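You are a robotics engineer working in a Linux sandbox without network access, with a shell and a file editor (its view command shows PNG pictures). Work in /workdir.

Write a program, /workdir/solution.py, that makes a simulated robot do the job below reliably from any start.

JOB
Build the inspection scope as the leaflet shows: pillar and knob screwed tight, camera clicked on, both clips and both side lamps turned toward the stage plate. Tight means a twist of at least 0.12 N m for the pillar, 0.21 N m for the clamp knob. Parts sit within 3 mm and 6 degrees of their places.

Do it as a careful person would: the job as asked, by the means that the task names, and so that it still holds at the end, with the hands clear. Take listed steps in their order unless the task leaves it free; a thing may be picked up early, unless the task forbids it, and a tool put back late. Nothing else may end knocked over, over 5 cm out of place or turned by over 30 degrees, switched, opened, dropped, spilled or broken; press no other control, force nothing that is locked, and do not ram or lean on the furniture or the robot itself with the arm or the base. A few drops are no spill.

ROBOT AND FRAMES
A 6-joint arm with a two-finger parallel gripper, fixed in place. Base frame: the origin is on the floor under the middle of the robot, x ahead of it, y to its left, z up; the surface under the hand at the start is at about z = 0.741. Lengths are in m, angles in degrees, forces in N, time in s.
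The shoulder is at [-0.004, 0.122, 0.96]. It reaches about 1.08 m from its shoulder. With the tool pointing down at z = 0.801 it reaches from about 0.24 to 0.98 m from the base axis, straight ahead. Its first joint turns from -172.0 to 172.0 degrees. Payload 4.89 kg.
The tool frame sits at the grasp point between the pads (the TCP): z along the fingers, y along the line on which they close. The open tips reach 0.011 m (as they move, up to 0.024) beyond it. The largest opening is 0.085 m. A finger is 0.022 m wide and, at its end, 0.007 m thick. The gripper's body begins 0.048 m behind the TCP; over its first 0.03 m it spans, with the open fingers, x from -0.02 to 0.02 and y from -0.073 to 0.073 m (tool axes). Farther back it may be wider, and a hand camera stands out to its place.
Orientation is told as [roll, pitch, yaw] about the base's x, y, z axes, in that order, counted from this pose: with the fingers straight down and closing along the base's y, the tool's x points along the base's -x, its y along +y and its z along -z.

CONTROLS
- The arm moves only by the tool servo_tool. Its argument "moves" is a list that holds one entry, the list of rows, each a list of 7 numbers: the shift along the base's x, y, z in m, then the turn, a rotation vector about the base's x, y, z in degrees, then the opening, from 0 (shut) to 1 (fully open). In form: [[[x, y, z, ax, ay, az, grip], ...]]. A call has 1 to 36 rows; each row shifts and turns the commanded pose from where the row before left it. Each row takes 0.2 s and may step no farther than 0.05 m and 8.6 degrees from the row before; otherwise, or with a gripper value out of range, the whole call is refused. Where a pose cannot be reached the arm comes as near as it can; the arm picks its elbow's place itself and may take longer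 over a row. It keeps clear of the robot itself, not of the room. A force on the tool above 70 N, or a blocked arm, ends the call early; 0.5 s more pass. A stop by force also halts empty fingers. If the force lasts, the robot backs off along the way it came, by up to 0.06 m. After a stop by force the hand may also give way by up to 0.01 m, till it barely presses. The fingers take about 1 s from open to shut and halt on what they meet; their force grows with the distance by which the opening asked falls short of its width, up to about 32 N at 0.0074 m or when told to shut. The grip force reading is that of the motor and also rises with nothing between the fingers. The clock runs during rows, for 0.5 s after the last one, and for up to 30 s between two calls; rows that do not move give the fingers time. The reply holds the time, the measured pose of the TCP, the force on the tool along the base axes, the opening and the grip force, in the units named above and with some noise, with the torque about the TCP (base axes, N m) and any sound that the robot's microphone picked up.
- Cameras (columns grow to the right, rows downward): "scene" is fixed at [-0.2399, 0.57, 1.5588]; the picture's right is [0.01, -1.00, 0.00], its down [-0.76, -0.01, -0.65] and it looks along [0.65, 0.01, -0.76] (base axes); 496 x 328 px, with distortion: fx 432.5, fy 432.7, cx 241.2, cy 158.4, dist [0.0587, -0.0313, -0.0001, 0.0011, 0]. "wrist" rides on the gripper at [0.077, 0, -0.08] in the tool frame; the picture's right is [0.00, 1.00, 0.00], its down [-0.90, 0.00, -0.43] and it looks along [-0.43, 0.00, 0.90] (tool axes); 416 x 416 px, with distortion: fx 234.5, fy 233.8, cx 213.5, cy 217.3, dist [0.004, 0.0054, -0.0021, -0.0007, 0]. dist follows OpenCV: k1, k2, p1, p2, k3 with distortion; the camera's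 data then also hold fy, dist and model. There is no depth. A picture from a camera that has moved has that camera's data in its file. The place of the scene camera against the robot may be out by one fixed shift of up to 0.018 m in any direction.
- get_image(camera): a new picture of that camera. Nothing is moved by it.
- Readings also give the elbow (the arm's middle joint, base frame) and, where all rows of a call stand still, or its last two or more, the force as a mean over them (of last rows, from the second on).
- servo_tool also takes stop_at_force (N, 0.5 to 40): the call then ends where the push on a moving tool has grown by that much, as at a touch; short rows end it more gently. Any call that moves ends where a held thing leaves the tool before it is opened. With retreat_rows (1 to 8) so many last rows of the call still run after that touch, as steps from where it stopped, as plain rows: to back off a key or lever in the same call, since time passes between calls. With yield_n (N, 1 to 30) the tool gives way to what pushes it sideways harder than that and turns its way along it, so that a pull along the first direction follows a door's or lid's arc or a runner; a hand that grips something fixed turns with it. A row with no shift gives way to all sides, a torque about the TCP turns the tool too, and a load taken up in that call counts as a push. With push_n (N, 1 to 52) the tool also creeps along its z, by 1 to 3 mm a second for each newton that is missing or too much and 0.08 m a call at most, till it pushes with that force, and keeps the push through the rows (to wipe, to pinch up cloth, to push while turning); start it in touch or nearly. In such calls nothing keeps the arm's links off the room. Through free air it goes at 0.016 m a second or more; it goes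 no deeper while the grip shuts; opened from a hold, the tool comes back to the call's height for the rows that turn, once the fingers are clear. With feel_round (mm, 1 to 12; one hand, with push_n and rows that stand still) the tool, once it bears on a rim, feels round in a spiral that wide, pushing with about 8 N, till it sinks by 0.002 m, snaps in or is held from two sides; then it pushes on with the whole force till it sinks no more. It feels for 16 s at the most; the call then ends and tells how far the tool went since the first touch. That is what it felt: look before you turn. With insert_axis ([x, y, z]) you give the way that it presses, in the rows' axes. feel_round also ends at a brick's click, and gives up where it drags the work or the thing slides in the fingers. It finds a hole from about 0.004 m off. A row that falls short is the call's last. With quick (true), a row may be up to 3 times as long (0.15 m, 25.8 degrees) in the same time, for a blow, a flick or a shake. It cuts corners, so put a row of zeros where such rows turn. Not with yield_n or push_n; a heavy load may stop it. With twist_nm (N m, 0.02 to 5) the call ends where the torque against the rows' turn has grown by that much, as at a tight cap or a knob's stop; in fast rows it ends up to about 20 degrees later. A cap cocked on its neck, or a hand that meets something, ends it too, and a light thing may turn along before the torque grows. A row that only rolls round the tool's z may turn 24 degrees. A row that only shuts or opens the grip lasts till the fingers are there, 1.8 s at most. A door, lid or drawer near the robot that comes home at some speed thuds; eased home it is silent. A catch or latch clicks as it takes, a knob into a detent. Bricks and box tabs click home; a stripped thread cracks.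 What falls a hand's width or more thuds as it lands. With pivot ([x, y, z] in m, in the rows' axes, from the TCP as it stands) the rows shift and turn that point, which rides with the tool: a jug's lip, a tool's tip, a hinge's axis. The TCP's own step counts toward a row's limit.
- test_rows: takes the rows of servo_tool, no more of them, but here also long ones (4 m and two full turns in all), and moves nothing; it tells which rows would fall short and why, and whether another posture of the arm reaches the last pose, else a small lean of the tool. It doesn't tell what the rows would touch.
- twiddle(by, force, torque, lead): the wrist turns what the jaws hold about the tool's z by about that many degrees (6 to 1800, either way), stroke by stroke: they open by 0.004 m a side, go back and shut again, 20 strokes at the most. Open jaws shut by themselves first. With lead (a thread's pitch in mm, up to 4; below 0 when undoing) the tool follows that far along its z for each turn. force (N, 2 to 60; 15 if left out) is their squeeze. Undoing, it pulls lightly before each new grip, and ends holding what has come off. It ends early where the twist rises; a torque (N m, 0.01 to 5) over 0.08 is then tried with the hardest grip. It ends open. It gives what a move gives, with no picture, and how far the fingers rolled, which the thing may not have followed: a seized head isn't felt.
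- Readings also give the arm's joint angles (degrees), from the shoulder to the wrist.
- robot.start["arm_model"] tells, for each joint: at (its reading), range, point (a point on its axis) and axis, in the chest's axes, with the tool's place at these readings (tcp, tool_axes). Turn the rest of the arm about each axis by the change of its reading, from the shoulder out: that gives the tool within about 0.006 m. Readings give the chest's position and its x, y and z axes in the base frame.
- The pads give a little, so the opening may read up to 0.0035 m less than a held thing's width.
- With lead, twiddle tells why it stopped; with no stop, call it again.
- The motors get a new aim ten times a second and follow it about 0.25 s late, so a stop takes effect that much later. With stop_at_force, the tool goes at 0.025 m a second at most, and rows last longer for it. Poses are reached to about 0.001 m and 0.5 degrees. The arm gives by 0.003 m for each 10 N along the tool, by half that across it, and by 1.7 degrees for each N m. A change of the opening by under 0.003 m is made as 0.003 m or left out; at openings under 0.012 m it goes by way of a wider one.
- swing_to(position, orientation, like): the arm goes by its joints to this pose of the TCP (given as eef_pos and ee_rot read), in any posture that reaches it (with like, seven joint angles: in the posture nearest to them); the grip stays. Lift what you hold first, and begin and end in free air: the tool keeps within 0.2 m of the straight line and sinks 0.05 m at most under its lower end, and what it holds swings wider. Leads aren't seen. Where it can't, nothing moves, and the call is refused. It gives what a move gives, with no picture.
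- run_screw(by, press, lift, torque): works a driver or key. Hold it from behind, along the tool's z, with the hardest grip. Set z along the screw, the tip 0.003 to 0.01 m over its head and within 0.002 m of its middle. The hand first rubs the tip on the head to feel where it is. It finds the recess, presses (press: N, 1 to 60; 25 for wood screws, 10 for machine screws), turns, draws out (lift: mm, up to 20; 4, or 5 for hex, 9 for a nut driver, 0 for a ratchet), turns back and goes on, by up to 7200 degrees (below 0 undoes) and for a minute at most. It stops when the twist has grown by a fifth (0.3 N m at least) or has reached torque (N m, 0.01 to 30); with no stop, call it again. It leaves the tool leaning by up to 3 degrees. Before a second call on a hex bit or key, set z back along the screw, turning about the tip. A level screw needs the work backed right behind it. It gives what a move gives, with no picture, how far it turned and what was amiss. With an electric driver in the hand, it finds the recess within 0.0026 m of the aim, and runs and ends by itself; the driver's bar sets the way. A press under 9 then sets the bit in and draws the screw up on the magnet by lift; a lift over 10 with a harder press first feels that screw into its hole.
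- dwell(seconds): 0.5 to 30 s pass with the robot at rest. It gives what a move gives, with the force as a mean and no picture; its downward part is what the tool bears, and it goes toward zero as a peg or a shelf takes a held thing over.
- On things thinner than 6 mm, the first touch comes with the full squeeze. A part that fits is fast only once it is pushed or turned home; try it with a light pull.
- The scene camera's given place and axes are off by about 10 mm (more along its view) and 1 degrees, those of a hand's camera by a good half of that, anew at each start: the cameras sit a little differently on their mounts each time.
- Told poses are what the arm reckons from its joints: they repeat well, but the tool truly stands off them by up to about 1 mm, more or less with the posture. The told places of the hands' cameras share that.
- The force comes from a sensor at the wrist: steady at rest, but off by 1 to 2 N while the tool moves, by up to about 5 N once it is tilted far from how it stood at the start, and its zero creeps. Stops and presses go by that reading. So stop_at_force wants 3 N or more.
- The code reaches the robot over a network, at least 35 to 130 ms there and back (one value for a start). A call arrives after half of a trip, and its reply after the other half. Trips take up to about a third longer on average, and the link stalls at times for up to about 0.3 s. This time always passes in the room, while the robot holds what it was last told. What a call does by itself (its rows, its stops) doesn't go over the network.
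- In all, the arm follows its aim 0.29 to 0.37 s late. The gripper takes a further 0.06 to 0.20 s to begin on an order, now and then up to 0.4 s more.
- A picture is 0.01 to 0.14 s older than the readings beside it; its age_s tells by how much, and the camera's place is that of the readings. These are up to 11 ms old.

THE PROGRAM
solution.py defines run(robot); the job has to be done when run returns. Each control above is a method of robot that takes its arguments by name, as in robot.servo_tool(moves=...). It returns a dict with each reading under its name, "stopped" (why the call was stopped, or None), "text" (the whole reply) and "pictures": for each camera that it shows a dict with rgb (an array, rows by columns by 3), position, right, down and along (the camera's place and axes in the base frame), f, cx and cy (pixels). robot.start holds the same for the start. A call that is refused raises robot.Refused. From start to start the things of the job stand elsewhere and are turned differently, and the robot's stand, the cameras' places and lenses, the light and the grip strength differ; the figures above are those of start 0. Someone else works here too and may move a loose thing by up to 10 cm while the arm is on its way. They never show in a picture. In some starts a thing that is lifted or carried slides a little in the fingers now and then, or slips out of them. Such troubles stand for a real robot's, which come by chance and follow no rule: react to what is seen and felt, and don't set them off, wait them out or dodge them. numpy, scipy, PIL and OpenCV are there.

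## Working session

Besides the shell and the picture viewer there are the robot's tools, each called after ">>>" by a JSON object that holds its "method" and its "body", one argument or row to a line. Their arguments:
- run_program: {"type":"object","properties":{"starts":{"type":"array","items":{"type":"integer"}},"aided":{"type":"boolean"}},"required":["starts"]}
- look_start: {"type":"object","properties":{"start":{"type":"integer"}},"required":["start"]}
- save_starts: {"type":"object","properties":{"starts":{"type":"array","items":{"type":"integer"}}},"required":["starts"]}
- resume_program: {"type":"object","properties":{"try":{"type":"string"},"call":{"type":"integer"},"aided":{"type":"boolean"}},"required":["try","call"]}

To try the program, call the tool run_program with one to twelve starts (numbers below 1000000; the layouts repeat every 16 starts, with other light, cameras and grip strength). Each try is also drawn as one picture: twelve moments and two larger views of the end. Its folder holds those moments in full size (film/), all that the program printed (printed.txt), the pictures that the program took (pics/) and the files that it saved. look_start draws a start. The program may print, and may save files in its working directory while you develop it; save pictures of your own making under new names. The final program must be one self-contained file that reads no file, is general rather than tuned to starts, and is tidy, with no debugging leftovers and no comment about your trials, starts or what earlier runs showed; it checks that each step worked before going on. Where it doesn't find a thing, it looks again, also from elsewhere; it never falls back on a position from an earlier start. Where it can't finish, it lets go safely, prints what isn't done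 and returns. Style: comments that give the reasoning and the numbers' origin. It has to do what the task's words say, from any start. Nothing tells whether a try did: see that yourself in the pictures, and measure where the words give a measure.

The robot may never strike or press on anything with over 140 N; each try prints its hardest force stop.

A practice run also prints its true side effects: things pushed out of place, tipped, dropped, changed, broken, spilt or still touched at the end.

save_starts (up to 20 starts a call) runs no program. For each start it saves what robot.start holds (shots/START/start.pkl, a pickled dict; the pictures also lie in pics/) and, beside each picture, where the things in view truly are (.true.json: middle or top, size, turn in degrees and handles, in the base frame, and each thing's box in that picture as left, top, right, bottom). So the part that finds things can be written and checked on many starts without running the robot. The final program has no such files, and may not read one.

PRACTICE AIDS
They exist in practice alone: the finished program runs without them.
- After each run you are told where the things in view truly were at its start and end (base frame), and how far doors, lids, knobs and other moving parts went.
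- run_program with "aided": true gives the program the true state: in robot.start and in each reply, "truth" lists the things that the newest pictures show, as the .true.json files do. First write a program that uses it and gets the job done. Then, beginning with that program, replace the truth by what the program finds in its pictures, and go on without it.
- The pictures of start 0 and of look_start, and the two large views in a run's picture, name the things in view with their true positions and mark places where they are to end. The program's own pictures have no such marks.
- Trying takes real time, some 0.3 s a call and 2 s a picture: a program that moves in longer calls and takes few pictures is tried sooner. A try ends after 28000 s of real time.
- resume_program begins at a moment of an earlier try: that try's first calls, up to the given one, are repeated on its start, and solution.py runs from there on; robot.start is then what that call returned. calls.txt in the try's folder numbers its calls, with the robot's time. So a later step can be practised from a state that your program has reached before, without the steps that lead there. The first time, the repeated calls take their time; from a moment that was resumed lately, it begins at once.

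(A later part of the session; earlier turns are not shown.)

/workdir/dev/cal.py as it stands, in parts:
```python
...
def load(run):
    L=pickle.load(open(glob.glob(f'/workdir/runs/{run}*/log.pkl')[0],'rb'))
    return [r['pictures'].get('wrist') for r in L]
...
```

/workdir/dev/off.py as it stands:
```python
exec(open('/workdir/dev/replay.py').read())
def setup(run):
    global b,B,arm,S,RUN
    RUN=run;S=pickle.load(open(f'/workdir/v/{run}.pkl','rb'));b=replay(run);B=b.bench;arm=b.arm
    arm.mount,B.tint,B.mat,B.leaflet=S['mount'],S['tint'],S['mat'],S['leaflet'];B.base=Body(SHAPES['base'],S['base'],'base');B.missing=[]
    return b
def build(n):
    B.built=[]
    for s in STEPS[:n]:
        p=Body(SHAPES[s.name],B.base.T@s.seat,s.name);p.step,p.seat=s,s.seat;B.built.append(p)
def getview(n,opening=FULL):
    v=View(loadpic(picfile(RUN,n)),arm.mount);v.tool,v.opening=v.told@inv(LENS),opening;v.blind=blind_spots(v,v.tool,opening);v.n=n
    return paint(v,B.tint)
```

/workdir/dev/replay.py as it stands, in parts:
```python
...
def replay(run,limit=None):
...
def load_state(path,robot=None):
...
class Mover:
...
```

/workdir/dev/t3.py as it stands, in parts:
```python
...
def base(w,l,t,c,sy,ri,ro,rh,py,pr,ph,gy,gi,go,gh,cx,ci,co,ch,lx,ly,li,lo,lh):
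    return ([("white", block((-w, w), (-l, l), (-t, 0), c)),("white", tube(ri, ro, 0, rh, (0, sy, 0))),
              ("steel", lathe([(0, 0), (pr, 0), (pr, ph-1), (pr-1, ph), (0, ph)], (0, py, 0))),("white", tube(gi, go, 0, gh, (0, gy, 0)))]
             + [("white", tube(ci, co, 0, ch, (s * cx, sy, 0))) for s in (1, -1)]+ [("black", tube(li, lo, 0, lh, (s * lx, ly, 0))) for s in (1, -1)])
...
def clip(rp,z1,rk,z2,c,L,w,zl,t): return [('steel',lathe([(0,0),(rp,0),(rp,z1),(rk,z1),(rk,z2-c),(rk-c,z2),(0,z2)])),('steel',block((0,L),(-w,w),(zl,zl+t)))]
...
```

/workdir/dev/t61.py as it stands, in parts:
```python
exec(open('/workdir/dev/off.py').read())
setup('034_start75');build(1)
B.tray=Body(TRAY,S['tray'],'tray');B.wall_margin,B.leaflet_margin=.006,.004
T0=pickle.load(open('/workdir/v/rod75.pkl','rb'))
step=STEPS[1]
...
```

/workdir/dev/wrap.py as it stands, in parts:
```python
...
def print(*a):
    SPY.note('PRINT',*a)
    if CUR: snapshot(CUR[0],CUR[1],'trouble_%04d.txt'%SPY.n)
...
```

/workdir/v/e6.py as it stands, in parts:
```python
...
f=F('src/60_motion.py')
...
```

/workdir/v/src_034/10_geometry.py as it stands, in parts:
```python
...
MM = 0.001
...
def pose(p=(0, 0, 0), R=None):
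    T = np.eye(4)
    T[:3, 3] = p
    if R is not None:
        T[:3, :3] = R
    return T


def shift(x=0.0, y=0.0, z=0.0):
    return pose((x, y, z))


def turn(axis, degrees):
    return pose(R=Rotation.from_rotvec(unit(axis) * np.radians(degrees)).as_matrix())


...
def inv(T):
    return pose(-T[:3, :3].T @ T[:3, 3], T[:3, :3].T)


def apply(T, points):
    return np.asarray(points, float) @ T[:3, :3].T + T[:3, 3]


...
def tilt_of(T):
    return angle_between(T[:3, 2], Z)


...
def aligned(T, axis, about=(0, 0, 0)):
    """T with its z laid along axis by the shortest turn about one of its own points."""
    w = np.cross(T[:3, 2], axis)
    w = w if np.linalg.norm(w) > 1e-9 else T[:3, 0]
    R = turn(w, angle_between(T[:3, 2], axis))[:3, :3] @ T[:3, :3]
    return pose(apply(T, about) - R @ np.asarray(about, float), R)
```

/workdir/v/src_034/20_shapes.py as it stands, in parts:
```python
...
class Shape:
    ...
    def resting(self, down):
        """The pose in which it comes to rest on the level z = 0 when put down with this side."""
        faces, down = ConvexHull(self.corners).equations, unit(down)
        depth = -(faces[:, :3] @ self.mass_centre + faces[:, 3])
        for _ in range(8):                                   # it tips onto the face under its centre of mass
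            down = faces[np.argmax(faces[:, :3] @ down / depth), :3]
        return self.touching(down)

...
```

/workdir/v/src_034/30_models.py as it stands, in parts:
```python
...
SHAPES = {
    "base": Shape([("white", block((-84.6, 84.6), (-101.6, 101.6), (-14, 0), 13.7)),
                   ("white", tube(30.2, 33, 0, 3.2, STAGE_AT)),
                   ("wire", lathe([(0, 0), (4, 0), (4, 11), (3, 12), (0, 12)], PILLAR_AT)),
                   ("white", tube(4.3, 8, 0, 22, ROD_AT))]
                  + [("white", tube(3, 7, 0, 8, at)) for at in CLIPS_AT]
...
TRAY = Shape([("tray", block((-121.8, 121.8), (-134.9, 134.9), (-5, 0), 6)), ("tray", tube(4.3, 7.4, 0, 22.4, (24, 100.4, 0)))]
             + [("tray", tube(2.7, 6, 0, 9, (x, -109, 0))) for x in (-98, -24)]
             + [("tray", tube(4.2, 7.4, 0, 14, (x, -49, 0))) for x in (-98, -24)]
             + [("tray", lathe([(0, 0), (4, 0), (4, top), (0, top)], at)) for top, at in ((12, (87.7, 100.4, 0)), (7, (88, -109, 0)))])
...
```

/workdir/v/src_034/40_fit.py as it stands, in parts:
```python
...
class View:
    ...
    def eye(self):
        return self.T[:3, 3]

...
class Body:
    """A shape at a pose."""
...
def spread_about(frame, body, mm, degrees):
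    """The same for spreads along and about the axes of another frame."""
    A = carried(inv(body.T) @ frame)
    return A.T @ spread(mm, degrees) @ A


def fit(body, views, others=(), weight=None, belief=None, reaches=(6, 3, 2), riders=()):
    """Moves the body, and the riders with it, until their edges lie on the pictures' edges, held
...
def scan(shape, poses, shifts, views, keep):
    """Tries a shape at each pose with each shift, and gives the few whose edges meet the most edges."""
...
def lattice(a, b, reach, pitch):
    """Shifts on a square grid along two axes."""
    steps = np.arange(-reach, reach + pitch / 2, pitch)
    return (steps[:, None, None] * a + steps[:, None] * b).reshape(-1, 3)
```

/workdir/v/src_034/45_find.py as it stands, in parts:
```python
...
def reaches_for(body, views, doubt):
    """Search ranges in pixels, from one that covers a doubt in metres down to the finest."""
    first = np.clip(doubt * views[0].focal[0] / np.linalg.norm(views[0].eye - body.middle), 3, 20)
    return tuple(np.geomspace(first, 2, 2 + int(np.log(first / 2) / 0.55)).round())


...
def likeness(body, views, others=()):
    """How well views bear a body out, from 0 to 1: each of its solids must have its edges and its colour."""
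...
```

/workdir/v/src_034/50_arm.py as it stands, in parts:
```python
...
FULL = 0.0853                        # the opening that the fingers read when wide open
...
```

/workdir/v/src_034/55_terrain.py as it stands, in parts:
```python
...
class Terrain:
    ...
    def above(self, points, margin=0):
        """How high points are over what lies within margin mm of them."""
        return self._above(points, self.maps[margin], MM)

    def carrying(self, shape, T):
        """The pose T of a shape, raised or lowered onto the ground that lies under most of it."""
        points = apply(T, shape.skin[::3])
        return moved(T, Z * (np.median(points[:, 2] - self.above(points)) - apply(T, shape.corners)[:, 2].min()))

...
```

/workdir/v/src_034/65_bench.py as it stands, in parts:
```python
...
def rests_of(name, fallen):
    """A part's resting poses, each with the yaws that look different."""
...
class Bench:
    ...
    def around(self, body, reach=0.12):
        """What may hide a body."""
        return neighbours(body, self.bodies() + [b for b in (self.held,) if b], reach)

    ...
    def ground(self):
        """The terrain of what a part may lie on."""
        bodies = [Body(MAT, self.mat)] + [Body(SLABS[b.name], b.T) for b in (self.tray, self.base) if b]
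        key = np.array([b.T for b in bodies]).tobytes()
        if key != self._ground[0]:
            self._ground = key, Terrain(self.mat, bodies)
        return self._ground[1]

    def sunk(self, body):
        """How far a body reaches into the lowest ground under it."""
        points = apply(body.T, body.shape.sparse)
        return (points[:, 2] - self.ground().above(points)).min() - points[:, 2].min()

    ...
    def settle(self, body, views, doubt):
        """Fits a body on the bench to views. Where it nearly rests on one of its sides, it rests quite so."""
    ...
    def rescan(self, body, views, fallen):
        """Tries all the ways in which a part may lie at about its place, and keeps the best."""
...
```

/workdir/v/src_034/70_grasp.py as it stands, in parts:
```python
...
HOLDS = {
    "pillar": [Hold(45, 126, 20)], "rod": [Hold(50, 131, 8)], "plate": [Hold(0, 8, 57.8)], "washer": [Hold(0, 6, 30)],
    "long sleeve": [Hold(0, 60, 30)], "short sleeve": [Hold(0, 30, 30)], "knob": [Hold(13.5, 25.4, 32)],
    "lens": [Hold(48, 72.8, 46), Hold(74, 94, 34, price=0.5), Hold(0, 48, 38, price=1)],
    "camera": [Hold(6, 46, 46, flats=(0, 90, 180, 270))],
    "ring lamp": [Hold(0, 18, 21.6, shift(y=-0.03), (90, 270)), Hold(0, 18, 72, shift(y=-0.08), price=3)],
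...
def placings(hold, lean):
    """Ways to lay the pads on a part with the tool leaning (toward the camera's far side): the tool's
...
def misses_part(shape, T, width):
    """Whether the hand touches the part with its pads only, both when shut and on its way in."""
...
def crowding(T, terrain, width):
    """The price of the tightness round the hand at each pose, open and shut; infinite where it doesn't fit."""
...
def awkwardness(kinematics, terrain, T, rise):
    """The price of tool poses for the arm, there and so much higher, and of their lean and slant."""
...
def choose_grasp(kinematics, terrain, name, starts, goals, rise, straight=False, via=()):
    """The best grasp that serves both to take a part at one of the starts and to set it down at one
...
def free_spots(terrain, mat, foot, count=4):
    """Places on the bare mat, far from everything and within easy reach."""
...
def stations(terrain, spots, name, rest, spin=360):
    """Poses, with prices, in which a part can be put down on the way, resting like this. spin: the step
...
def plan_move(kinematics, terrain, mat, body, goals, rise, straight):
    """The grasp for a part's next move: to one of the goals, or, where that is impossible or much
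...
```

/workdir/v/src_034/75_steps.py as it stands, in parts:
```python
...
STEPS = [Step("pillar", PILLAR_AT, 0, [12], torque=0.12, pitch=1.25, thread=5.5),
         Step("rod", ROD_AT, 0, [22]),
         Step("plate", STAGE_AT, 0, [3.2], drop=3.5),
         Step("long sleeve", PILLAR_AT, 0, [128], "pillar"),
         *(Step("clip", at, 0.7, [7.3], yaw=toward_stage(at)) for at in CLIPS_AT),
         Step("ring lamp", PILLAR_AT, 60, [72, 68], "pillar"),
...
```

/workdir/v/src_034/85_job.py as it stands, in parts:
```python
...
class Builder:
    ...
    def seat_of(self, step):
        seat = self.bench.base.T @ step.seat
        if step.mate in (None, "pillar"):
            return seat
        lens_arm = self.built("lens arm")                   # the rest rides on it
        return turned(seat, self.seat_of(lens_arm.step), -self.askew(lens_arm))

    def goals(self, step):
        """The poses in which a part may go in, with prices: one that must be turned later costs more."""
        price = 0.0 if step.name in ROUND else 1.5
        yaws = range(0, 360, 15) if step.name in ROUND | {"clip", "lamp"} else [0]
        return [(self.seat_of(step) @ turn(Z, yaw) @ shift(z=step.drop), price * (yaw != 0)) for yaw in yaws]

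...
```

View /workdir/v/a.png

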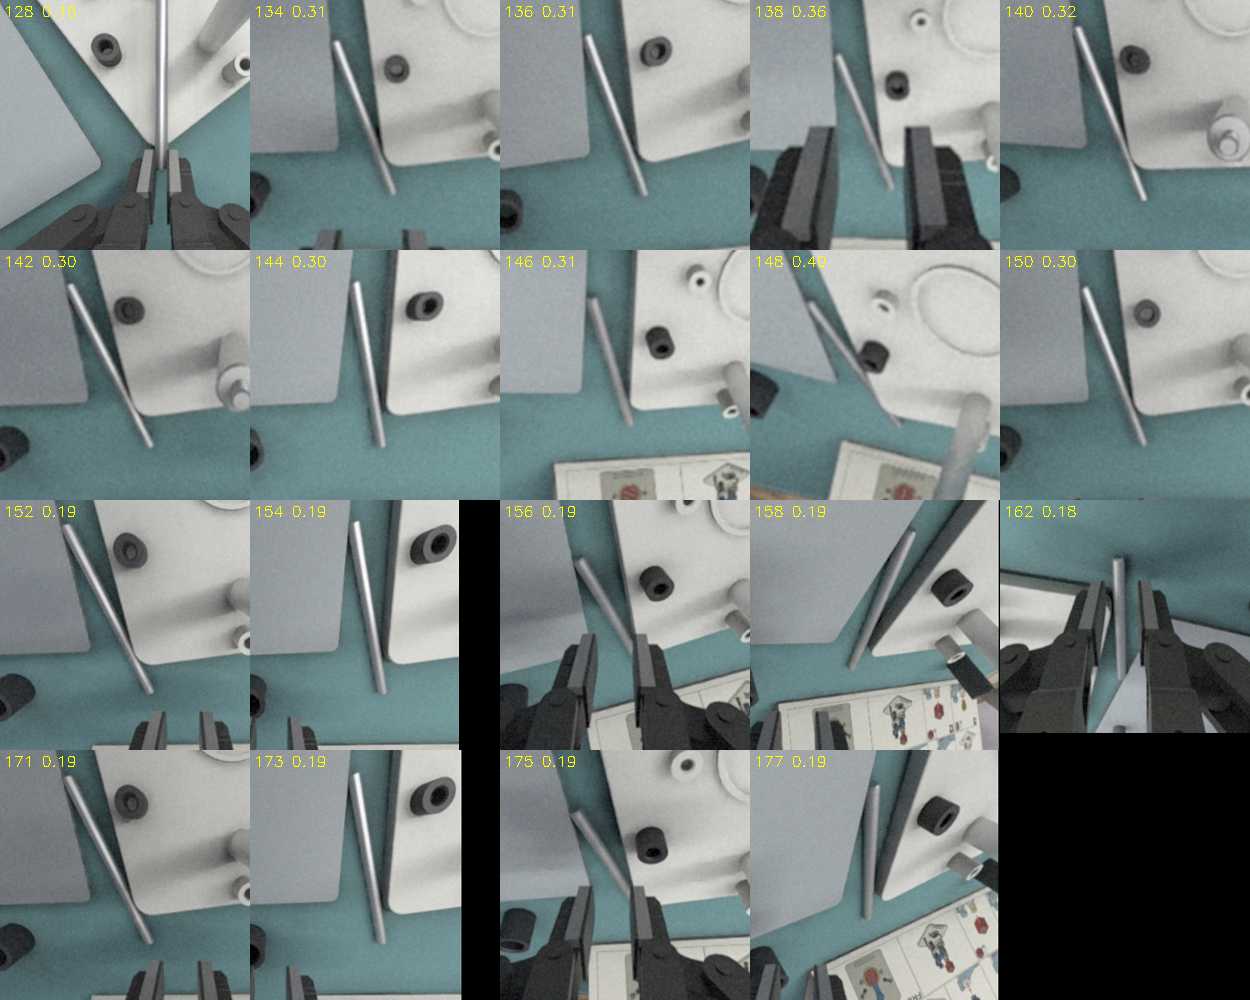

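View /workdir/v/b.png

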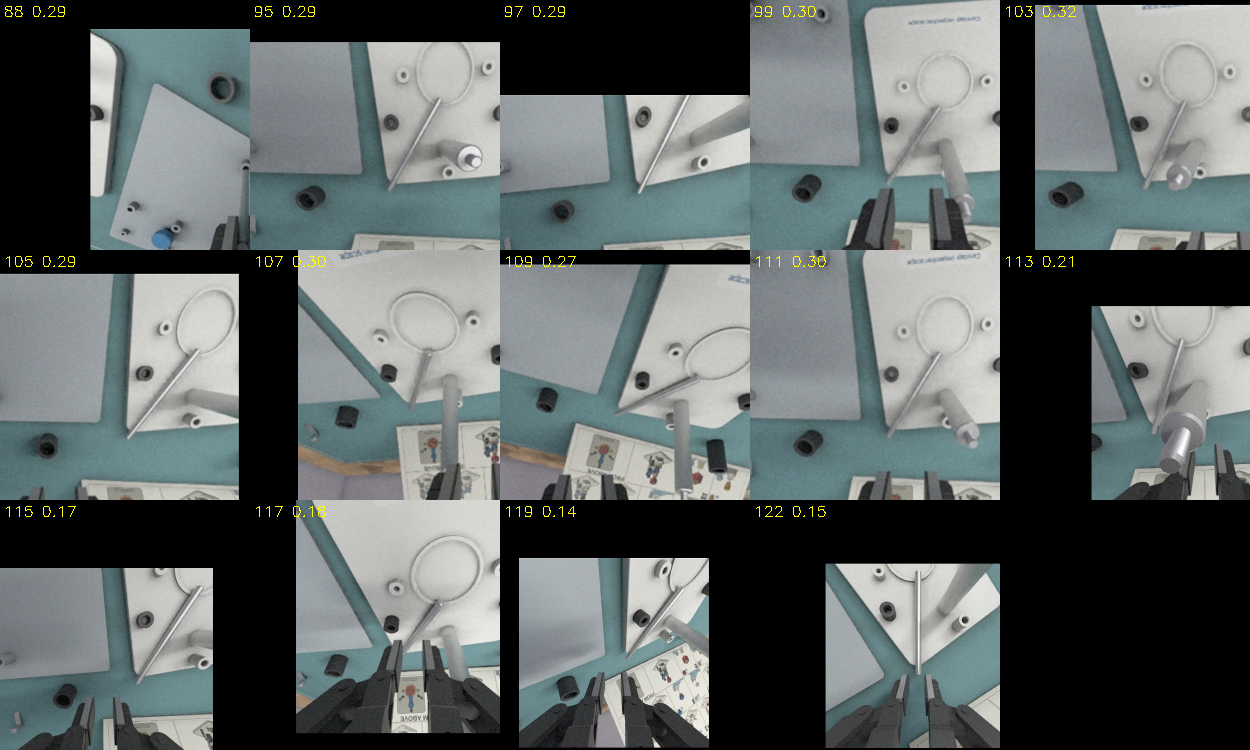

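```bash
cd /workdir; cat > dev/t62.py <<'E'
# how often has a part that fell on its way no grasp?
exec(open('/workdir/dev/replay.py').read())
names=sys.argv[1].split(',');N=int(sys.argv[2]);seed=int(sys.argv[3]) if len(sys.argv)>3 else 0
runs=['028_start56','028_start48','028_start60','028_start43','027_start20','026_start23','027_start38','026_start31']
def case(name,k):
    rng=np.random.default_rng([seed,k,len(name)])
    i=[j for j,s in enumerate(STEPS) if s.name==name][-1]
    run=runs[k%len(runs)];b,_=load_state(f'/workdir/runs/{run}/state_{i:02d}.txt',Mover());B=b.bench;step=STEPS[i]
    body=[p for p in B.loose if p.name==name][0];terrain=B.terrain(body);G=B.ground();a,c=body.middle,b.seat_of(step)[:3,3]
    rests=[r for r,_ in rests_of(name,True)]
    while True:
        p=a+(c-a)*rng.uniform(.4,1)+rng.normal(0,.04,3);r=rng.integers(len(rests))
        T=G.carrying(body.shape,pose(p)@turn(Z,rng.uniform(0,360))@rests[r])
        P=apply(T,body.shape.sparse);h=G.above(P)
        com=apply(T,body.shape.mass_centre)
        if terrain.above(P).min()>-1*MM and h.min()<1*MM and abs(com[2]-G.above(com)-P[:,2].min())<2*MM: break
    body.T=T;body.stops=0
    return b,B,body,step,terrain
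if __name__=='__main__':
  for name in names:
    res=[];t0=time.time()
    for k in range(N):
        b,B,body,step,terrain=case(name,k)
        g,final=plan_move(b.arm.kinematics,terrain,B.mat,body,b.goals(step),step.rims[0]+.02,bool(step.torque))
        at=apply(inv(B.base.T),body.middle)*1000
        res.append('%.0f'%g.cost if g else 'X[%d t%d %d,%d,%d]'%(k,tilt_of(body.T),*at))
    print(name,'%.0fs'%((time.time()-t0)/N),*res,flush=True)
E
export OMP_NUM_THREADS=1 OPENBLAS_NUM_THREADS=1
(timeout 540 python dev/t62.py "rod,plate,clip,washer,lamp,adapter,pillar" 14 > v/t62a.txt 2>&1 &) ; timeout 540 python dev/t62.py "long sleeve,ring lamp,short sleeve,lens arm,knob,lens,camera" 14 > v/t62b.txt 2>&1; sleep 5; cat v/t62a.txt v/t62b.txt
```

```text
rod 4s X[0 t90 34,48,4] X[1 t90 -118,60,-10] X[2 t90 39,51,4] 4 4 10 9 10 X[8 t90 85,128,-9] X[9 t90 12,124,-10] X[10 t90 229,60,-4] 4 5 4
plate 2s 2 2 2 2 2 2 2 2 6 2 2 2 2 2
clip 5s 10 X[1 t90 4,-142,-9] 1 3 3 10 5 10 1 1 3 13 1 10
washer 7s 6 8 10 6 10 6 6 6 6 8 13 6 7 6
lamp 1s 8 7 7 1 1 1 7 7 7 7 11 1 8 7
adapter 1s 5 0 4 5 5 0 3 4 0 5 0 4 1 5
```

```bash
cd /workdir; cat v/t62a.txt v/t62b.txt; export OMP_NUM_THREADS=1 OPENBLAS_NUM_THREADS=1
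cat > dev/t63.py <<'E'
import sys;sys.argv=['','rod','1'];__name__='x'
exec(open('/workdir/dev/t62.py').read())
ims=[]
for k in (0,1,2,8,9,10):
    b,B,body,step,terrain=case('rod',k);kin=b.arm.kinematics
    spots=free_spots(terrain,B.mat,kin.foot);opts=stations(terrain,spots,'rod',body.shape.resting(-body.T[2,:3]))
    t0=time.time();second=choose_grasp(kin,terrain,'rod',opts,b.goals(step),step.rims[0]+.02)
    r=[]
    for F in (np.eye(4),shift(z=.132)@turn(X,180)):
        T=body.T@F
        o=stations(terrain,spots,'rod',body.shape.resting(-T[2,:3]))
        g=choose_grasp(kin,terrain,'rod',[(T,0)],o,.03);h=choose_grasp(kin,terrain,'rod',[(T,0)],[(T,0)],.03);d=choose_grasp(kin,terrain,'rod',[(T,0)],b.goals(step),step.rims[0]+.02)
        r+=[x and round(x.cost,1) for x in (d,g,h)]
    print(k,len(opts),'second',second and round(second.cost,1),'direct,any,same',r,'%.0fs'%(time.time()-t0),'gap',terrain.above(apply(body.T,body.shape.sparse)).min()*1000,flush=True)
    H=B.terrain().maps[0];c=(apply(terrain.back,body.middle)[:2]-terrain.LOW)/MM;x,y=int(c[0]),int(c[1])
    im=np.clip(np.sqrt(np.maximum(H+.003,0)/.06)*255,0,255).astype(np.uint8)[y-150:y+150,x-150:x+150][::-1];ims.append(im)
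cv2.imwrite('/workdir/v/a.png',np.vstack([np.hstack(ims[:3]),np.hstack(ims[3:])]))
E
cat > dev/t64.py <<'E'
import sys,faulthandler;sys.argv=['','rod','1'];__name__='x'
faulthandler.dump_traceback_later(50,exit=True)
exec(open('/workdir/dev/t62.py').read())
for k in range(14):
    t0=time.time();b,B,body,step,terrain=case('long sleeve',k);print(k,time.time()-t0,tilt_of(body.T),flush=True)
E
(python dev/t64.py > v/t64.txt 2>&1 &); timeout 200 python dev/t63.py; cat v/t64.txt
```

```text
rod 4s X[0 t90 34,48,4] X[1 t90 -118,60,-10] X[2 t90 39,51,4] 4 4 10 9 10 X[8 t90 85,128,-9] X[9 t90 12,124,-10] X[10 t90 229,60,-4] 4 5 4
plate 2s 2 2 2 2 2 2 2 2 6 2 2 2 2 2
clip 5s 10 X[1 t90 4,-142,-9] 1 3 3 10 5 10 1 1 3 13 1 10
washer 7s 6 8 10 6 10 6 6 6 6 8 13 6 7 6
lamp 1s 8 7 7 1 1 1 7 7 7 7 11 1 8 7
adapter 1s 5 0 4 5 5 0 3 4 0 5 0 4 1 5
0 34 second None direct,any,same [None, np.float64(12.5), np.float64(13.2), np.float64(11.0), np.float64(4.9), np.float64(5.1)] 6s gap -0.07540219237511803
1 24 second None direct,any,same [None, np.float64(11.2), np.float64(12.6), None, np.float64(6.6), np.float64(6.6)] 4s gap -0.00395390120988548
2 44 second None direct,any,same [None, None, None, None, np.float64(10.0), np.float64(11.2)] 5s gap -0.7933828541781818
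8 34 second None direct,any,same [None, np.float64(10.2), np.float64(11.6), None, np.float64(4.8), np.float64(5.2)] 5s gap -0.00395390120988548
9 24 second None direct,any,same [None, None, None, None, None, None] 3s gap -0.00395390120988548
10 44 second None direct,any,same [None, np.float64(4.2), np.float64(4.2), None, np.float64(4.8), np.float64(5.2)] 5s gap -0.00395390120988548
0 0.09956669807434082 90.0
1 0.09019756317138672 90.0
2 0.06071186065673828 0.0
3 0.05963730812072754 90.0
4 0.061748504638671875 90.0
5 0.06192827224731445 90.0
6 0.06360721588134766 90.0
7 0.05981588363647461 0.0
8 0.060752153396606445 90.0
9 0.05844855308532715 0.0
10 0.06038546562194824 0.0
11 0.058690547943115234 90.0
12 0.05942940711975098 90.0
13 0.059082984924316406 0.0
```

View /workdir/v/a.png

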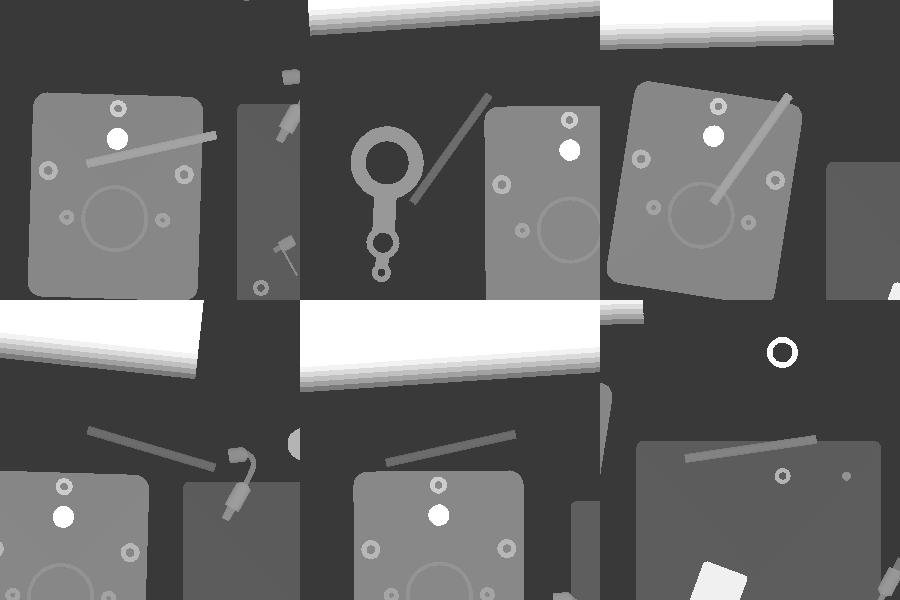

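```bash
cd /workdir; grep -l "^rod:\|^pillar:" runs/*/printed.txt; grep -h "^rod:\|^pillar:" runs/*/printed.txt | cut -c1-90| sort | uniq -c; echo; cat runs/02[6-9]*/printed.txt runs/03*/printed.txt | grep "left the tool\|slipped" | sed 's/:.*//' | sort | uniq -c | sort -rn | head -20; ls -d runs/02[6-9]* runs/03* | wc -l
export OMP_NUM_THREADS=1 OPENBLAS_NUM_THREADS=1
cat > dev/t65.py <<'E'
import sys;sys.argv=['','rod','1'];__name__='x'
exec(open('/workdir/dev/t62.py').read())
for k in (0,1,2,3):
    b,B,body,step,terrain=case('rod',k);kin=b.arm.kinematics
    spots=free_spots(terrain,B.mat,kin.foot);opts=stations(terrain,spots,'rod',body.shape.resting(-body.T[2,:3]))
    S0=np.array([T for T,_ in opts]);G=np.array([T for T,_ in b.goals(step)]);hold=HOLDS['rod'][0]
    up=S0[0][2,:3];level=np.degrees(np.arctan2(up[1],up[0]));print(k,'level',level,'dist',np.linalg.norm((G[0][:3,3]-kin.foot)[:2]))
    for a in (level,level+180):
      for lean in range(-70,71,5):
        P,h,price=placings(hold,lean);P=turn(Z,a)@P
        if (S0[0]@P[0])[2,2]>-.35: continue
        ok=np.isfinite(crowding(S0[0]@P,terrain,.008))
        if not ok.any(): print(' ',int(a),lean,'none');continue
        i=np.nonzero(ok)[0][0]
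        w0=awkwardness(kin,terrain,S0@P[i],.03);w1=awkwardness(kin,terrain,G@P[i],.042)+crowding(G@P[i],terrain,.008)
        print(' ',int(a),lean,ok.sum(),'h %.0f price %.1f'%(h[i]*1000,price[i]),'start',np.isfinite(w0).sum(),w0.min().round(1),'goal',np.isfinite(w1).sum(),w1.min().round(1),misses_part(body.shape,P[i],.008))
E
timeout 200 python dev/t65.py
```

```text
runs/034_start75/printed.txt
      1 rod: stopped in row 14: the held thing left the tool; the commanded pose is now the measur
      1 rod: stopped in row 16: the held thing left the tool; the commanded pose is now the measur
      1 rod: the grasp missed

      3 lamp
      2 rod
      1 short sleeve
      1 ring lamp
      1 long sleeve
      1 lens arm
      1 lens
      1 clip
      1 camera
      1 adapter
57
0 level 171.28856244804965 dist 0.8947581389797478
  171 25 none
  171 30 none
  171 35 none
  171 40 none
  171 45 none
  171 50 none
  171 55 3 h 61 price 6.6 start 24 1.2 goal 0 inf True
  171 60 none
  171 65 5 h 67 price 8.2 start 24 0.8 goal 0 inf True
  171 70 9 h 80 price 5.6 start 24 0.7 goal 0 inf True
  351 -70 9 h 80 price 5.6 start 23 0.7 goal 0 inf True
  351 -65 5 h 67 price 8.2 start 23 0.8 goal 0 inf True
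  351 -60 none
  351 -55 3 h 61 price 6.6 start 23 1.2 goal 0 inf True
  351 -50 none
  351 -45 none
  351 -40 none
  351 -35 none
  351 -30 none
  351 -25 3 h 127 price 6.5 start 2 5.3 goal 0 inf True
1 level 171.28856244804965 dist 0.9288679314738685
  171 25 none
  171 30 none
  171 35 none
  171 40 none
  171 45 none
  171 50 none
  171 55 21 h 67 price 6.6 start 19 1.2 goal 0 inf True
  171 60 none
  171 65 8 h 67 price 8.2 start 21 0.8 goal 0 inf True
  171 70 23 h 103 price 5.5 start 22 0.7 goal 0 inf True
  351 -70 23 h 103 price 5.5 start 23 0.7 goal 0 inf True
  351 -65 8 h 67 price 8.2 start 23 0.8 goal 0 inf True
  351 -60 none
  351 -55 21 h 67 price 6.6 start 20 1.2 goal 0 inf True
  351 -50 none
  351 -45 none
  351 -40 none
  351 -35 none
  351 -30 none
  351 -25 13 h 92 price 6.4 start 4 4.6 goal 0 inf True
2 level 171.28856244804965 dist 0.9468108519600505
  171 25 none
  171 30 none
  171 35 none
  171 40 none
  171 45 none
  171 50 none
  171 55 24 h 67 price 6.6 start 36 1.2 goal 0 inf True
  171 60 none
  171 65 9 h 67 price 8.2 start 38 0.8 goal 0 inf True
  171 70 24 h 103 price 5.5 start 37 0.7 goal 0 inf True
  351 -70 24 h 103 price 5.5 start 37 0.7 goal 0 inf True
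  351 -65 9 h 67 price 8.2 start 38 0.8 goal 0 inf True
  351 -60 none
  351 -55 24 h 67 price 6.6 start 35 1.2 goal 0 inf True
  351 -50 none
  351 -45 none
  351 -40 none
  351 -35 none
  351 -30 none
  351 -25 14 h 95 price 6.3 start 8 4.3 goal 0 inf True
3 level 171.28856244804965 dist 0.8022797963473075
  171 25 none
  171 30 none
  171 35 none
  171 40 none
  171 45 none
  171 50 none
  171 55 9 h 67 price 6.6 start 33 1.2 goal 1 3.3 True
  171 60 none
  171 65 5 h 67 price 8.2 start 43 0.8 goal 0 inf True
  171 70 14 h 96 price 5.5 start 41 0.7 goal 0 inf True
  351 -70 24 h 103 price 5.5 start 39 0.7 goal 0 inf True
  351 -65 9 h 67 price 8.2 start 42 0.8 goal 0 inf True
  351 -60 none
  351 -55 21 h 67 price 6.6 start 32 1.2 goal 1 3.3 True
  351 -50 none
  351 -45 none
  351 -40 none
  351 -35 none
  351 -30 none
  351 -25 10 h 82 price 6.4 start 4 5.7 goal 5 1.6 True
```

```bash
cd /workdir; ps aux | grep t6 | head; export OMP_NUM_THREADS=1 OPENBLAS_NUM_THREADS=1
cat > dev/t64.py <<'E'
import sys,cProfile,pstats;name,k=sys.argv[1],int(sys.argv[2]);sys.argv=['','rod','1'];__name__='x'
exec(open('/workdir/dev/t62.py').read())
b,B,body,step,terrain=case(name,k)
cg=choose_grasp
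def choose_grasp(kin,ter,name,starts,goals,*a,**kw):
    t0=time.time();g=cg(kin,ter,name,starts,goals,*a,**kw);print(name,len(starts),len(goals),g and round(g.cost,1),'%.1fs'%(time.time()-t0),flush=True);return g
g,final=plan_move(b.arm.kinematics,terrain,B.mat,body,b.goals(step),step.rims[0]+.02,bool(step.torque));print(tilt_of(body.T),g and g.cost,final)
E
(timeout 100 python dev/t64.py pillar 0 > v/t64.txt 2>&1 &); timeout 100 python dev/t64.py "long sleeve" 0; cat v/t64.txt
```

```text
agent    18774  0.0  0.0   4320  2632 ?        S    05:54   0:00 grep t6
long sleeve 1 24 4.4 0.2s
90.0 4.375226056356048 True
pillar 1 24 0.2 0.2s
0.0 0.18490261987945392 True
```

```bash
cd /workdir; export OMP_NUM_THREADS=1 OPENBLAS_NUM_THREADS=1
cat > dev/t66.py <<'E'
import sys,signal,traceback;names,K=sys.argv[1].split(','),int(sys.argv[2]);sys.argv=['','rod','1'];__name__='x'
exec(open('/workdir/dev/t62.py').read())
class Late(Exception): pass
def late(*a): raise Late()
signal.signal(signal.SIGALRM,late)
for name in names:
  print(name,end=' ')
  for k in range(K):
    signal.alarm(25);t0=time.time()
    try:
        b,B,body,step,terrain=case(name,k)
        g,final=plan_move(b.arm.kinematics,terrain,B.mat,body,b.goals(step),step.rims[0]+.02,bool(step.torque))
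        at=apply(inv(B.base.T),body.middle)*1000
        print('%.0f/%.0fs'%(g.cost,time.time()-t0) if g else 'X[%d t%d %d,%d,%d]'%(k,tilt_of(body.T),*at),end=' ',flush=True)
    except Late: print('LATE[%d t%d %s]'%(k,tilt_of(body.T),[f.name for f in traceback.extract_tb(sys.exc_info()[2])][1:4]),end=' ',flush=True)
    signal.alarm(0)
  print()
E
(timeout 170 python dev/t66.py "pillar,lens arm,ring lamp,camera" 10 > v/t64.txt 2>&1 &); timeout 170 python dev/t66.py "long sleeve,knob,lens" 10; echo; cat v/t64.txt
```

```text
rod X[0 t90 34,48,4] X[1 t90 -118,60,-10] X[2 t90 39,51,4] 4/4s 4/4s 10/4s 9/4s 10/3s X[8 t90 85,128,-9] X[9 t90 12,124,-10] 

rod X[0 t90 34,48,4] X[1 t90 -118,60,-10] X[2 t90 39,51,4] 4/4s 4/4s 10/4s 9/4s 10/3s X[8 t90 85,128,-9] 
```

```bash
cd /workdir; pkill -f t66; export OMP_NUM_THREADS=1 OPENBLAS_NUM_THREADS=1
sed -i 's/names,K=/NAMES,K=/; s/^for name in names/for name in NAMES/' dev/t66.py
(timeout 170 python dev/t66.py "pillar,lens arm,ring lamp,camera" 10 > v/t64.txt 2>&1 &); timeout 170 python dev/t66.py "long sleeve,knob,lens" 10; echo; cat v/t64.txt
```

```text
long sleeve 4/0s LATE[1 t90 ['plan_move', 'choose_grasp', 'can_leave']] 3/21s LATE[3 t90 ['plan_move', 'choose_grasp', 'crowding']] LATE[4 t90 ['plan_move', 'choose_grasp', 'crowding']] 4/0s 4/0s LATE[7 t0 ['plan_move', 'choose_grasp', 'crowding']] 5/0s LATE[9 t0 ['plan_move', 'choose_grasp', 'crowding']] 
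knob 2/1s 5/1s 5/1s 1/1s 0/1s 0/0s 0/1s 0/1s 1/0s 5/1s 
lens 3/0s 0/1s 3/0s 3/0s 3/0s 0/1s 0/7s 0/1s 0/1s 0/1s 

pillar 0/0s 5/1s 5/1s 0/0s LATE[4 t0 ['case', 'apply', 'late']] 0/0s 0/0s 0/0s 0/1s 5/1s 
lens arm 0/0s 1/0s 1/0s 4/1s 1/0s 0/0s 4/0s 1/0s 0/0s 1/1s 
ring lamp 2/0s 2/0s 2/0s 2/0s 2/0s 2/0s 2/0s 2/0s 3/0s 3/0s 
camera 3/0s 0/0s X[2 t89 52,71,23] 0/0s 0/1s 0/1s 5/0s 0/1s 5/0s 3/4s 
```

```bash
cd /workdir; export OMP_NUM_THREADS=1 OPENBLAS_NUM_THREADS=1
(for k in 7 9; do timeout 70 python dev/t64.py "long sleeve" $k; done > v/t64.txt 2>&1 &); for k in 1 3; do timeout 70 python dev/t64.py "long sleeve" $k; done; echo; cat v/t64.txt
```

```text
long sleeve 1 24 None 0.0s
long sleeve 72 24 3.8 0.7s
long sleeve 1 24 1.6 0.2s
long sleeve 1 24 6.0 0.4s
long sleeve 72 24 3.8 0.7s
long sleeve 1 24 1.7 0.4s

long sleeve 1 24 3.5 60.2s
0.0 3.4911269512254477 True
long sleeve 1 24 3.5 33.0s
0.0 3.4836120873241656 True
```

```bash
cd /workdir; export OMP_NUM_THREADS=1 OPENBLAS_NUM_THREADS=1
cat >> dev/t64.py <<'E'
H=B.terrain().maps[0];c=(apply(terrain.back,body.middle)[:2]-terrain.LOW)/MM;x,y=int(c[0]),int(c[1])
im=np.clip(np.sqrt(np.maximum(H+.003,0)/.2)*255,0,255).astype(np.uint8)[max(y-150,0):max(y-150,0)+300,x-150:x+150][::-1];cv2.imwrite(f'/workdir/v/h_{name}.png',im)
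E
(timeout 70 python dev/t64.py clip 1 > v/t64.txt 2>&1 &); timeout 70 python dev/t64.py camera 2; sleep 8; cat v/t64.txt; python -c "
import cv2,numpy as np
cv2.imwrite('/workdir/v/a.png',np.hstack([cv2.imread(f'/workdir/v/h_{n}.png') for n in ('clip','camera')]))"; grep -n "def neighbours" -A6 src/45*
```

```text
camera 1 1 None 0.0s
camera 72 1 None 0.0s
camera 72 1 0.2 0.1s
camera 1 1 None 0.0s
camera 69 1 0.2 0.1s
camera 1 1 None 0.0s
camera 67 1 0.2 0.1s
camera 1 1 None 0.0s
camera 64 1 0.2 0.1s
camera 1 1 None 0.0s
89.99999999999999 None True
clip 1 24 None 0.7s
clip 72 24 9.2 3.8s
clip 1 1 None 1.6s
155:def neighbours(body, bodies, reach):
156-    return [b for b in bodies if b is not body and b.shape is not MAT
157-            and np.linalg.norm(b.middle - body.middle) < b.shape.radius + body.shape.radius + reach]
158-
159-
160-class Finder:
161-    """Searches a stretch of the bench in a set of views. Colours, looked up at several heights, give[ WARN:0@0.007] global loadsave.cpp:275 findDecoder imread_('/workdir/v/h_clip.png'): can't open/read file: check file path/integrity
Traceback (most recent call last):
  File "<string>", line 3, in <module>
    cv2.imwrite('/workdir/v/a.png',np.hstack([cv2.imread(f'/workdir/v/h_{n}.png') for n in ('clip','camera')]))
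                                   ~~~~~~~~~^^^^^^^^^^^^^^^^^^^^^^^^^^^^^^^^^^^^^^^^^^^^^^^^^^^^^^^^^^^^^^^^^^
ValueError: all the input arrays must have same number of dimensions, but the array at index 0 has 1 dimension(s) and the array at index 1 has 3 dimension(s)
```

View /workdir/v/a.png

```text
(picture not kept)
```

```bash
cd /workdir; cat v/t64.txt; python -c "
import cv2,numpy as np
cv2.imwrite('/workdir/v/a.png',np.hstack([cv2.imread(f'/workdir/v/h_{n}.png') for n in ('clip','camera')]))"
```

```text
clip 1 24 None 0.7s
clip 72 24 9.2 3.8s
clip 1 1 None 1.6s
clip 69 24 9.2 3.8s
clip 1 1 None 1.1s
clip 66 24 9.2 3.8s
clip 1 1 None 1.1s
[ WARN:0@0.006] global loadsave.cpp:275 findDecoder imread_('/workdir/v/h_clip.png'): can't open/read file: check file path/integrity
Traceback (most recent call last):
  File "<string>", line 3, in <module>
    cv2.imwrite('/workdir/v/a.png',np.hstack([cv2.imread(f'/workdir/v/h_{n}.png') for n in ('clip','camera')]))
                                   ~~~~~~~~~^^^^^^^^^^^^^^^^^^^^^^^^^^^^^^^^^^^^^^^^^^^^^^^^^^^^^^^^^^^^^^^^^^
ValueError: all the input arrays must have same number of dimensions, but the array at index 0 has 1 dimension(s) and the array at index 1 has 3 dimension(s)
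```

View /workdir/v/a.png

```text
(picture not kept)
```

```bash
cd /workdir; python dev/crop.py 034_start75 "[0.4997,0.5547,0.745]" 150 208 0.016 0.24 v/d1.png; python dev/crop.py 034_start75 "[0.558,0.673,0.745]" 150 208 0.016 0.24 v/d2.png
python - <<'E'
import cv2,numpy as np
cv2.imwrite('/workdir/v/b.png',np.vstack([cv2.imread(f'/workdir/v/d{k}.png')[:500] for k in (1,2)]))
cv2.imwrite('/workdir/v/a.png',cv2.resize(np.hstack([cv2.imread(f'/workdir/v/h_{n}.png') for n in ('clip','camera')]),None,fx=1.5,fy=1.5))
E
cat v/t64.txt; cat shots/11/pics/*wrist*true.json | python -c "
import json,sys
d=json.load(sys.stdin)
for t in (d if isinstance(d,list) else d.get('things',d)):
    if 'rod' in str(t): print(t)"; cat shots/11/pics/*scene*true.json | grep -i -A25 '"guide rod' | tr -d ' \n' | cut -c1-400
```

```text
[152, 154, 156, 158, 162, 171, 173, 175, 177, 181, 183, 206, 208]
[152, 154, 162, 171, 173, 181, 183, 187, 190, 196, 206, 208]
clip 1 24 None 0.7s
clip 72 24 9.2 3.8s
clip 1 1 None 1.6s
clip 69 24 9.2 3.8s
clip 1 1 None 1.1s
clip 66 24 9.2 3.8s
clip 1 1 None 1.1s
clip 63 24 9.3 3.9s
clip 1 1 None 0.9s
90.0 None True
{'name': 'guide rod', 'centre': [0.639, 0.487, 0.813], 'size': [0.008, 0.008, 0.132], 'yaw': -45.0, 'tilt': 0, 'foot_top_z': [0.747, 0.879], 'box': [216, 302, 222, 359]}
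{"time_s":0.0,"things":[{"name":"scopebase","centre":[0.411,0.624,0.76],"size":[0.17,0.204,0.036],"yaw":-39.0,"tilt":0,"foot_top_z":[0.742,0.778],"box":[179,116,259,170]},{"name":"stageplate","centre":[0.142,0.61,0.746],"size":[0.058,0.058,0.008],"yaw":46.0,"tilt":0,"foot_top_z":[0.742,0.75],"box":[276,199,301,222]},{"name":"stageclip","centre":[0.454,0.314,0.75],"size":[0.038,0.011,0.022],"yaw":1
```

View /workdir/v/b.png

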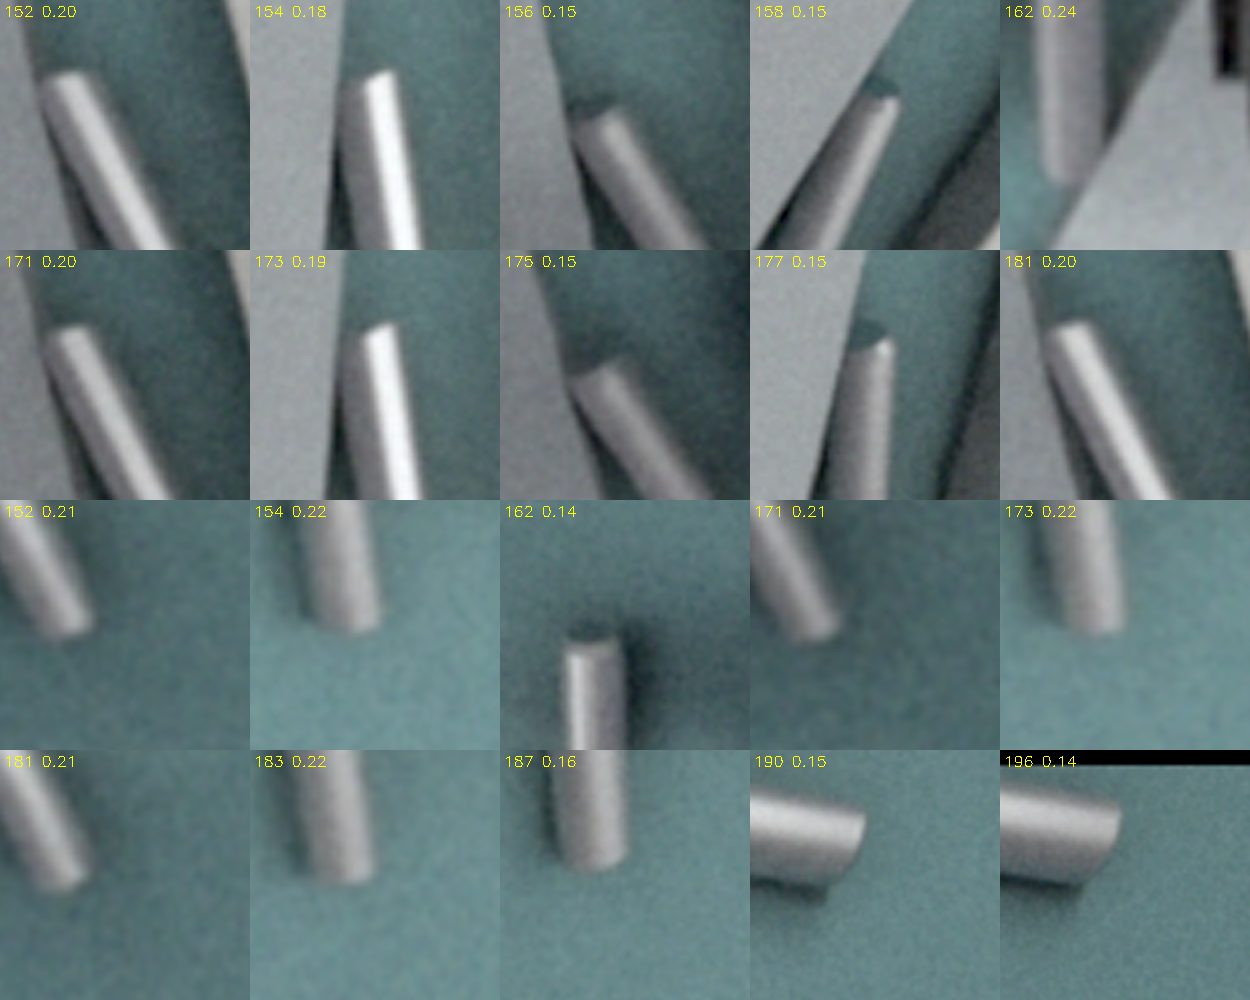

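View /workdir/v/a.png

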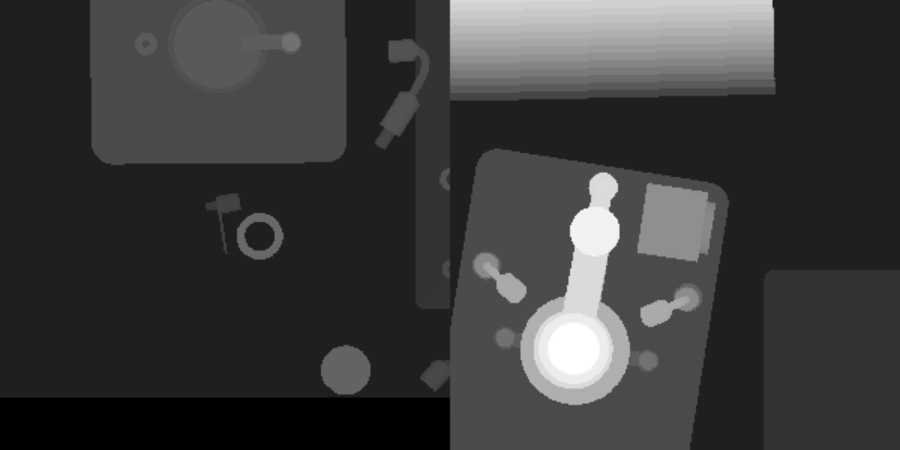

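```bash
cd /workdir; export OMP_NUM_THREADS=1 OPENBLAS_NUM_THREADS=1
cat > dev/t67.py <<'E'
exec(open('/workdir/dev/off.py').read())
setup('034_start75');build(1)
B.tray=Body(TRAY,S['tray'],'tray');B.wall_margin,B.leaflet_margin=.006,.004
T0=pickle.load(open('/workdir/v/rod75.pkl','rb'))
def ends(T): return apply(inv(B.base.T)@T,[(0,0,0),(0,0,.132)]).ravel()*1000
def report(v,T):
    rod=Body(SHAPES['rod'],T,'rod');others=B.around(rod)
    fit(rod,v,others,spread_about(pose(rod.middle),rod,(4,4,1.2),(5,5,10)),reaches=reaches_for(rod,v,.006))
    print([w.n for w in v],'free',ends(rod.T),'%.2f'%likeness(rod,v,others),'sunk %.1f'%(B.sunk(rod)*1000));F=rod.T
    rest=rod.shape.resting(-rod.T[2,:3]);level=B.ground().carrying(rod.shape,aligned(rod.T@inv(rest),Z,apply(rest,rod.shape.middle))@rest)
    fit(rod,v,others,spread_about(pose(rod.middle),rod,(4,4,.1),(.03,.03,10)),level,(3,2,2))
    print('      ground',ends(rod.T),'%.2f'%likeness(rod,v,others))
    rod.T=T;l=B.settle(rod,v,.006);print('      settle',ends(rod.T),'%.2f'%l)
    rod.T=T;B.settle(rod,v,.006);B.rescan(rod,v,True);print('      rescan',ends(rod.T),'%.2f'%rod.likeness)
for ns in ((152,154),(152,154,156,158),(171,173,175,177),(181,183),(206,208)):
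    report([getview(n,FULL if n<160 else .018) for n in ns],T0)
v=[getview(n,.018) for n in (113,115,117,119)]
rod=Body(SHAPES['rod'],B.base.T@shift(.055,.06,.004)@turn(Z,60)@turn(Y,90)@shift(z=-.066),'rod')
poses=[B.base.T@shift(.055,.06,.005)@turn(Z,a)@turn(Y,90)@shift(z=-.066) for a in range(0,180,3)]
T=scan(rod.shape,poses,lattice(X,Y,.03,.001),v,1)[0];print(ends(T))
report(v,T);report(v[1:3],T)
E
python dev/t67.py
```

```text
[152, 154] free [110.14   3.53  -8.3   81.34 132.34  -9.6 ] 0.29 sunk 0.2
      ground [110.66   3.55  -9.56  81.28 132.23  -9.51] 0.36
      settle [109.91   3.33 -10.99  81.35 132.2  -10.99] 0.49
      rescan [109.91   3.33 -10.99  81.35 132.2  -10.99] 0.49
[152, 154, 156, 158] free [110.03   2.68  -9.01  81.41 131.54  -9.48] 0.37 sunk 0.0
      ground [109.54   2.19  -9.48  81.04 131.08  -9.48] 0.45
      settle [109.5    2.31  -9.6   81.01 131.2   -9.51] 0.45
      rescan [109.5    2.31  -9.6   81.01 131.2   -9.51] 0.45
[171, 173, 175, 177] free [110.14   2.28  -8.87  82.52 131.35  -8.52] 0.33 sunk -0.5
      ground [109.55   2.18  -9.7   81.57 131.18  -9.73] 0.44
      settle [111.18   2.23  -8.21  83.04 131.19  -7.88] 0.50
      rescan [111.18   2.23  -8.21  83.04 131.19  -7.88] 0.50
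[181, 183] free [110.42   3.88  -7.63  80.39 132.26 -14.04] 0.38 sunk 4.6
      ground [110.98   3.42  -9.53  81.25 132.03  -9.57] 0.38
      settle [109.99   3.29 -11.25  81.54 132.18 -11.37] 0.47
      rescan [109.99   3.29 -11.25  81.54 132.18 -11.37] 0.47
[206, 208] free [109.99   3.79  -8.24  81.46 132.65 -10.94] 0.34 sunk 1.5
      ground [110.78   3.57  -9.48  82.16 132.43  -9.5 ] 0.40
      settle [109.72   3.39 -11.17  81.87 132.41 -11.22] 0.50
      rescan [109.72   3.39 -11.17  81.87 132.41 -11.22] 0.50
[  9.4    2.29   5.    86.98 109.08   5.  ]
[113, 115, 117, 119] free [ 10.52   2.51   6.4   84.94 111.39   0.82] 0.47 sunk -10.3
      ground [  9.24   2.5    4.    85.81 110.02   4.21] 0.39
      settle [ 10.36   2.34   5.92  85.22 110.99   1.84] 0.45
      rescan [ 10.36   2.34   5.92  85.22 110.99   1.84] 0.45
[115, 117] free [  9.74   3.04   6.35  87.25 109.81   2.21] 0.27 sunk -11.7
      ground [  9.23   2.93   4.02  88.63 108.38   3.73] 0.39
      settle [ 10.66   3.14   5.89  89.84 108.75   5.41] 0.42
      rescan [  7.21   3.8    3.02  86.03 109.68   3.04] 0.49
```

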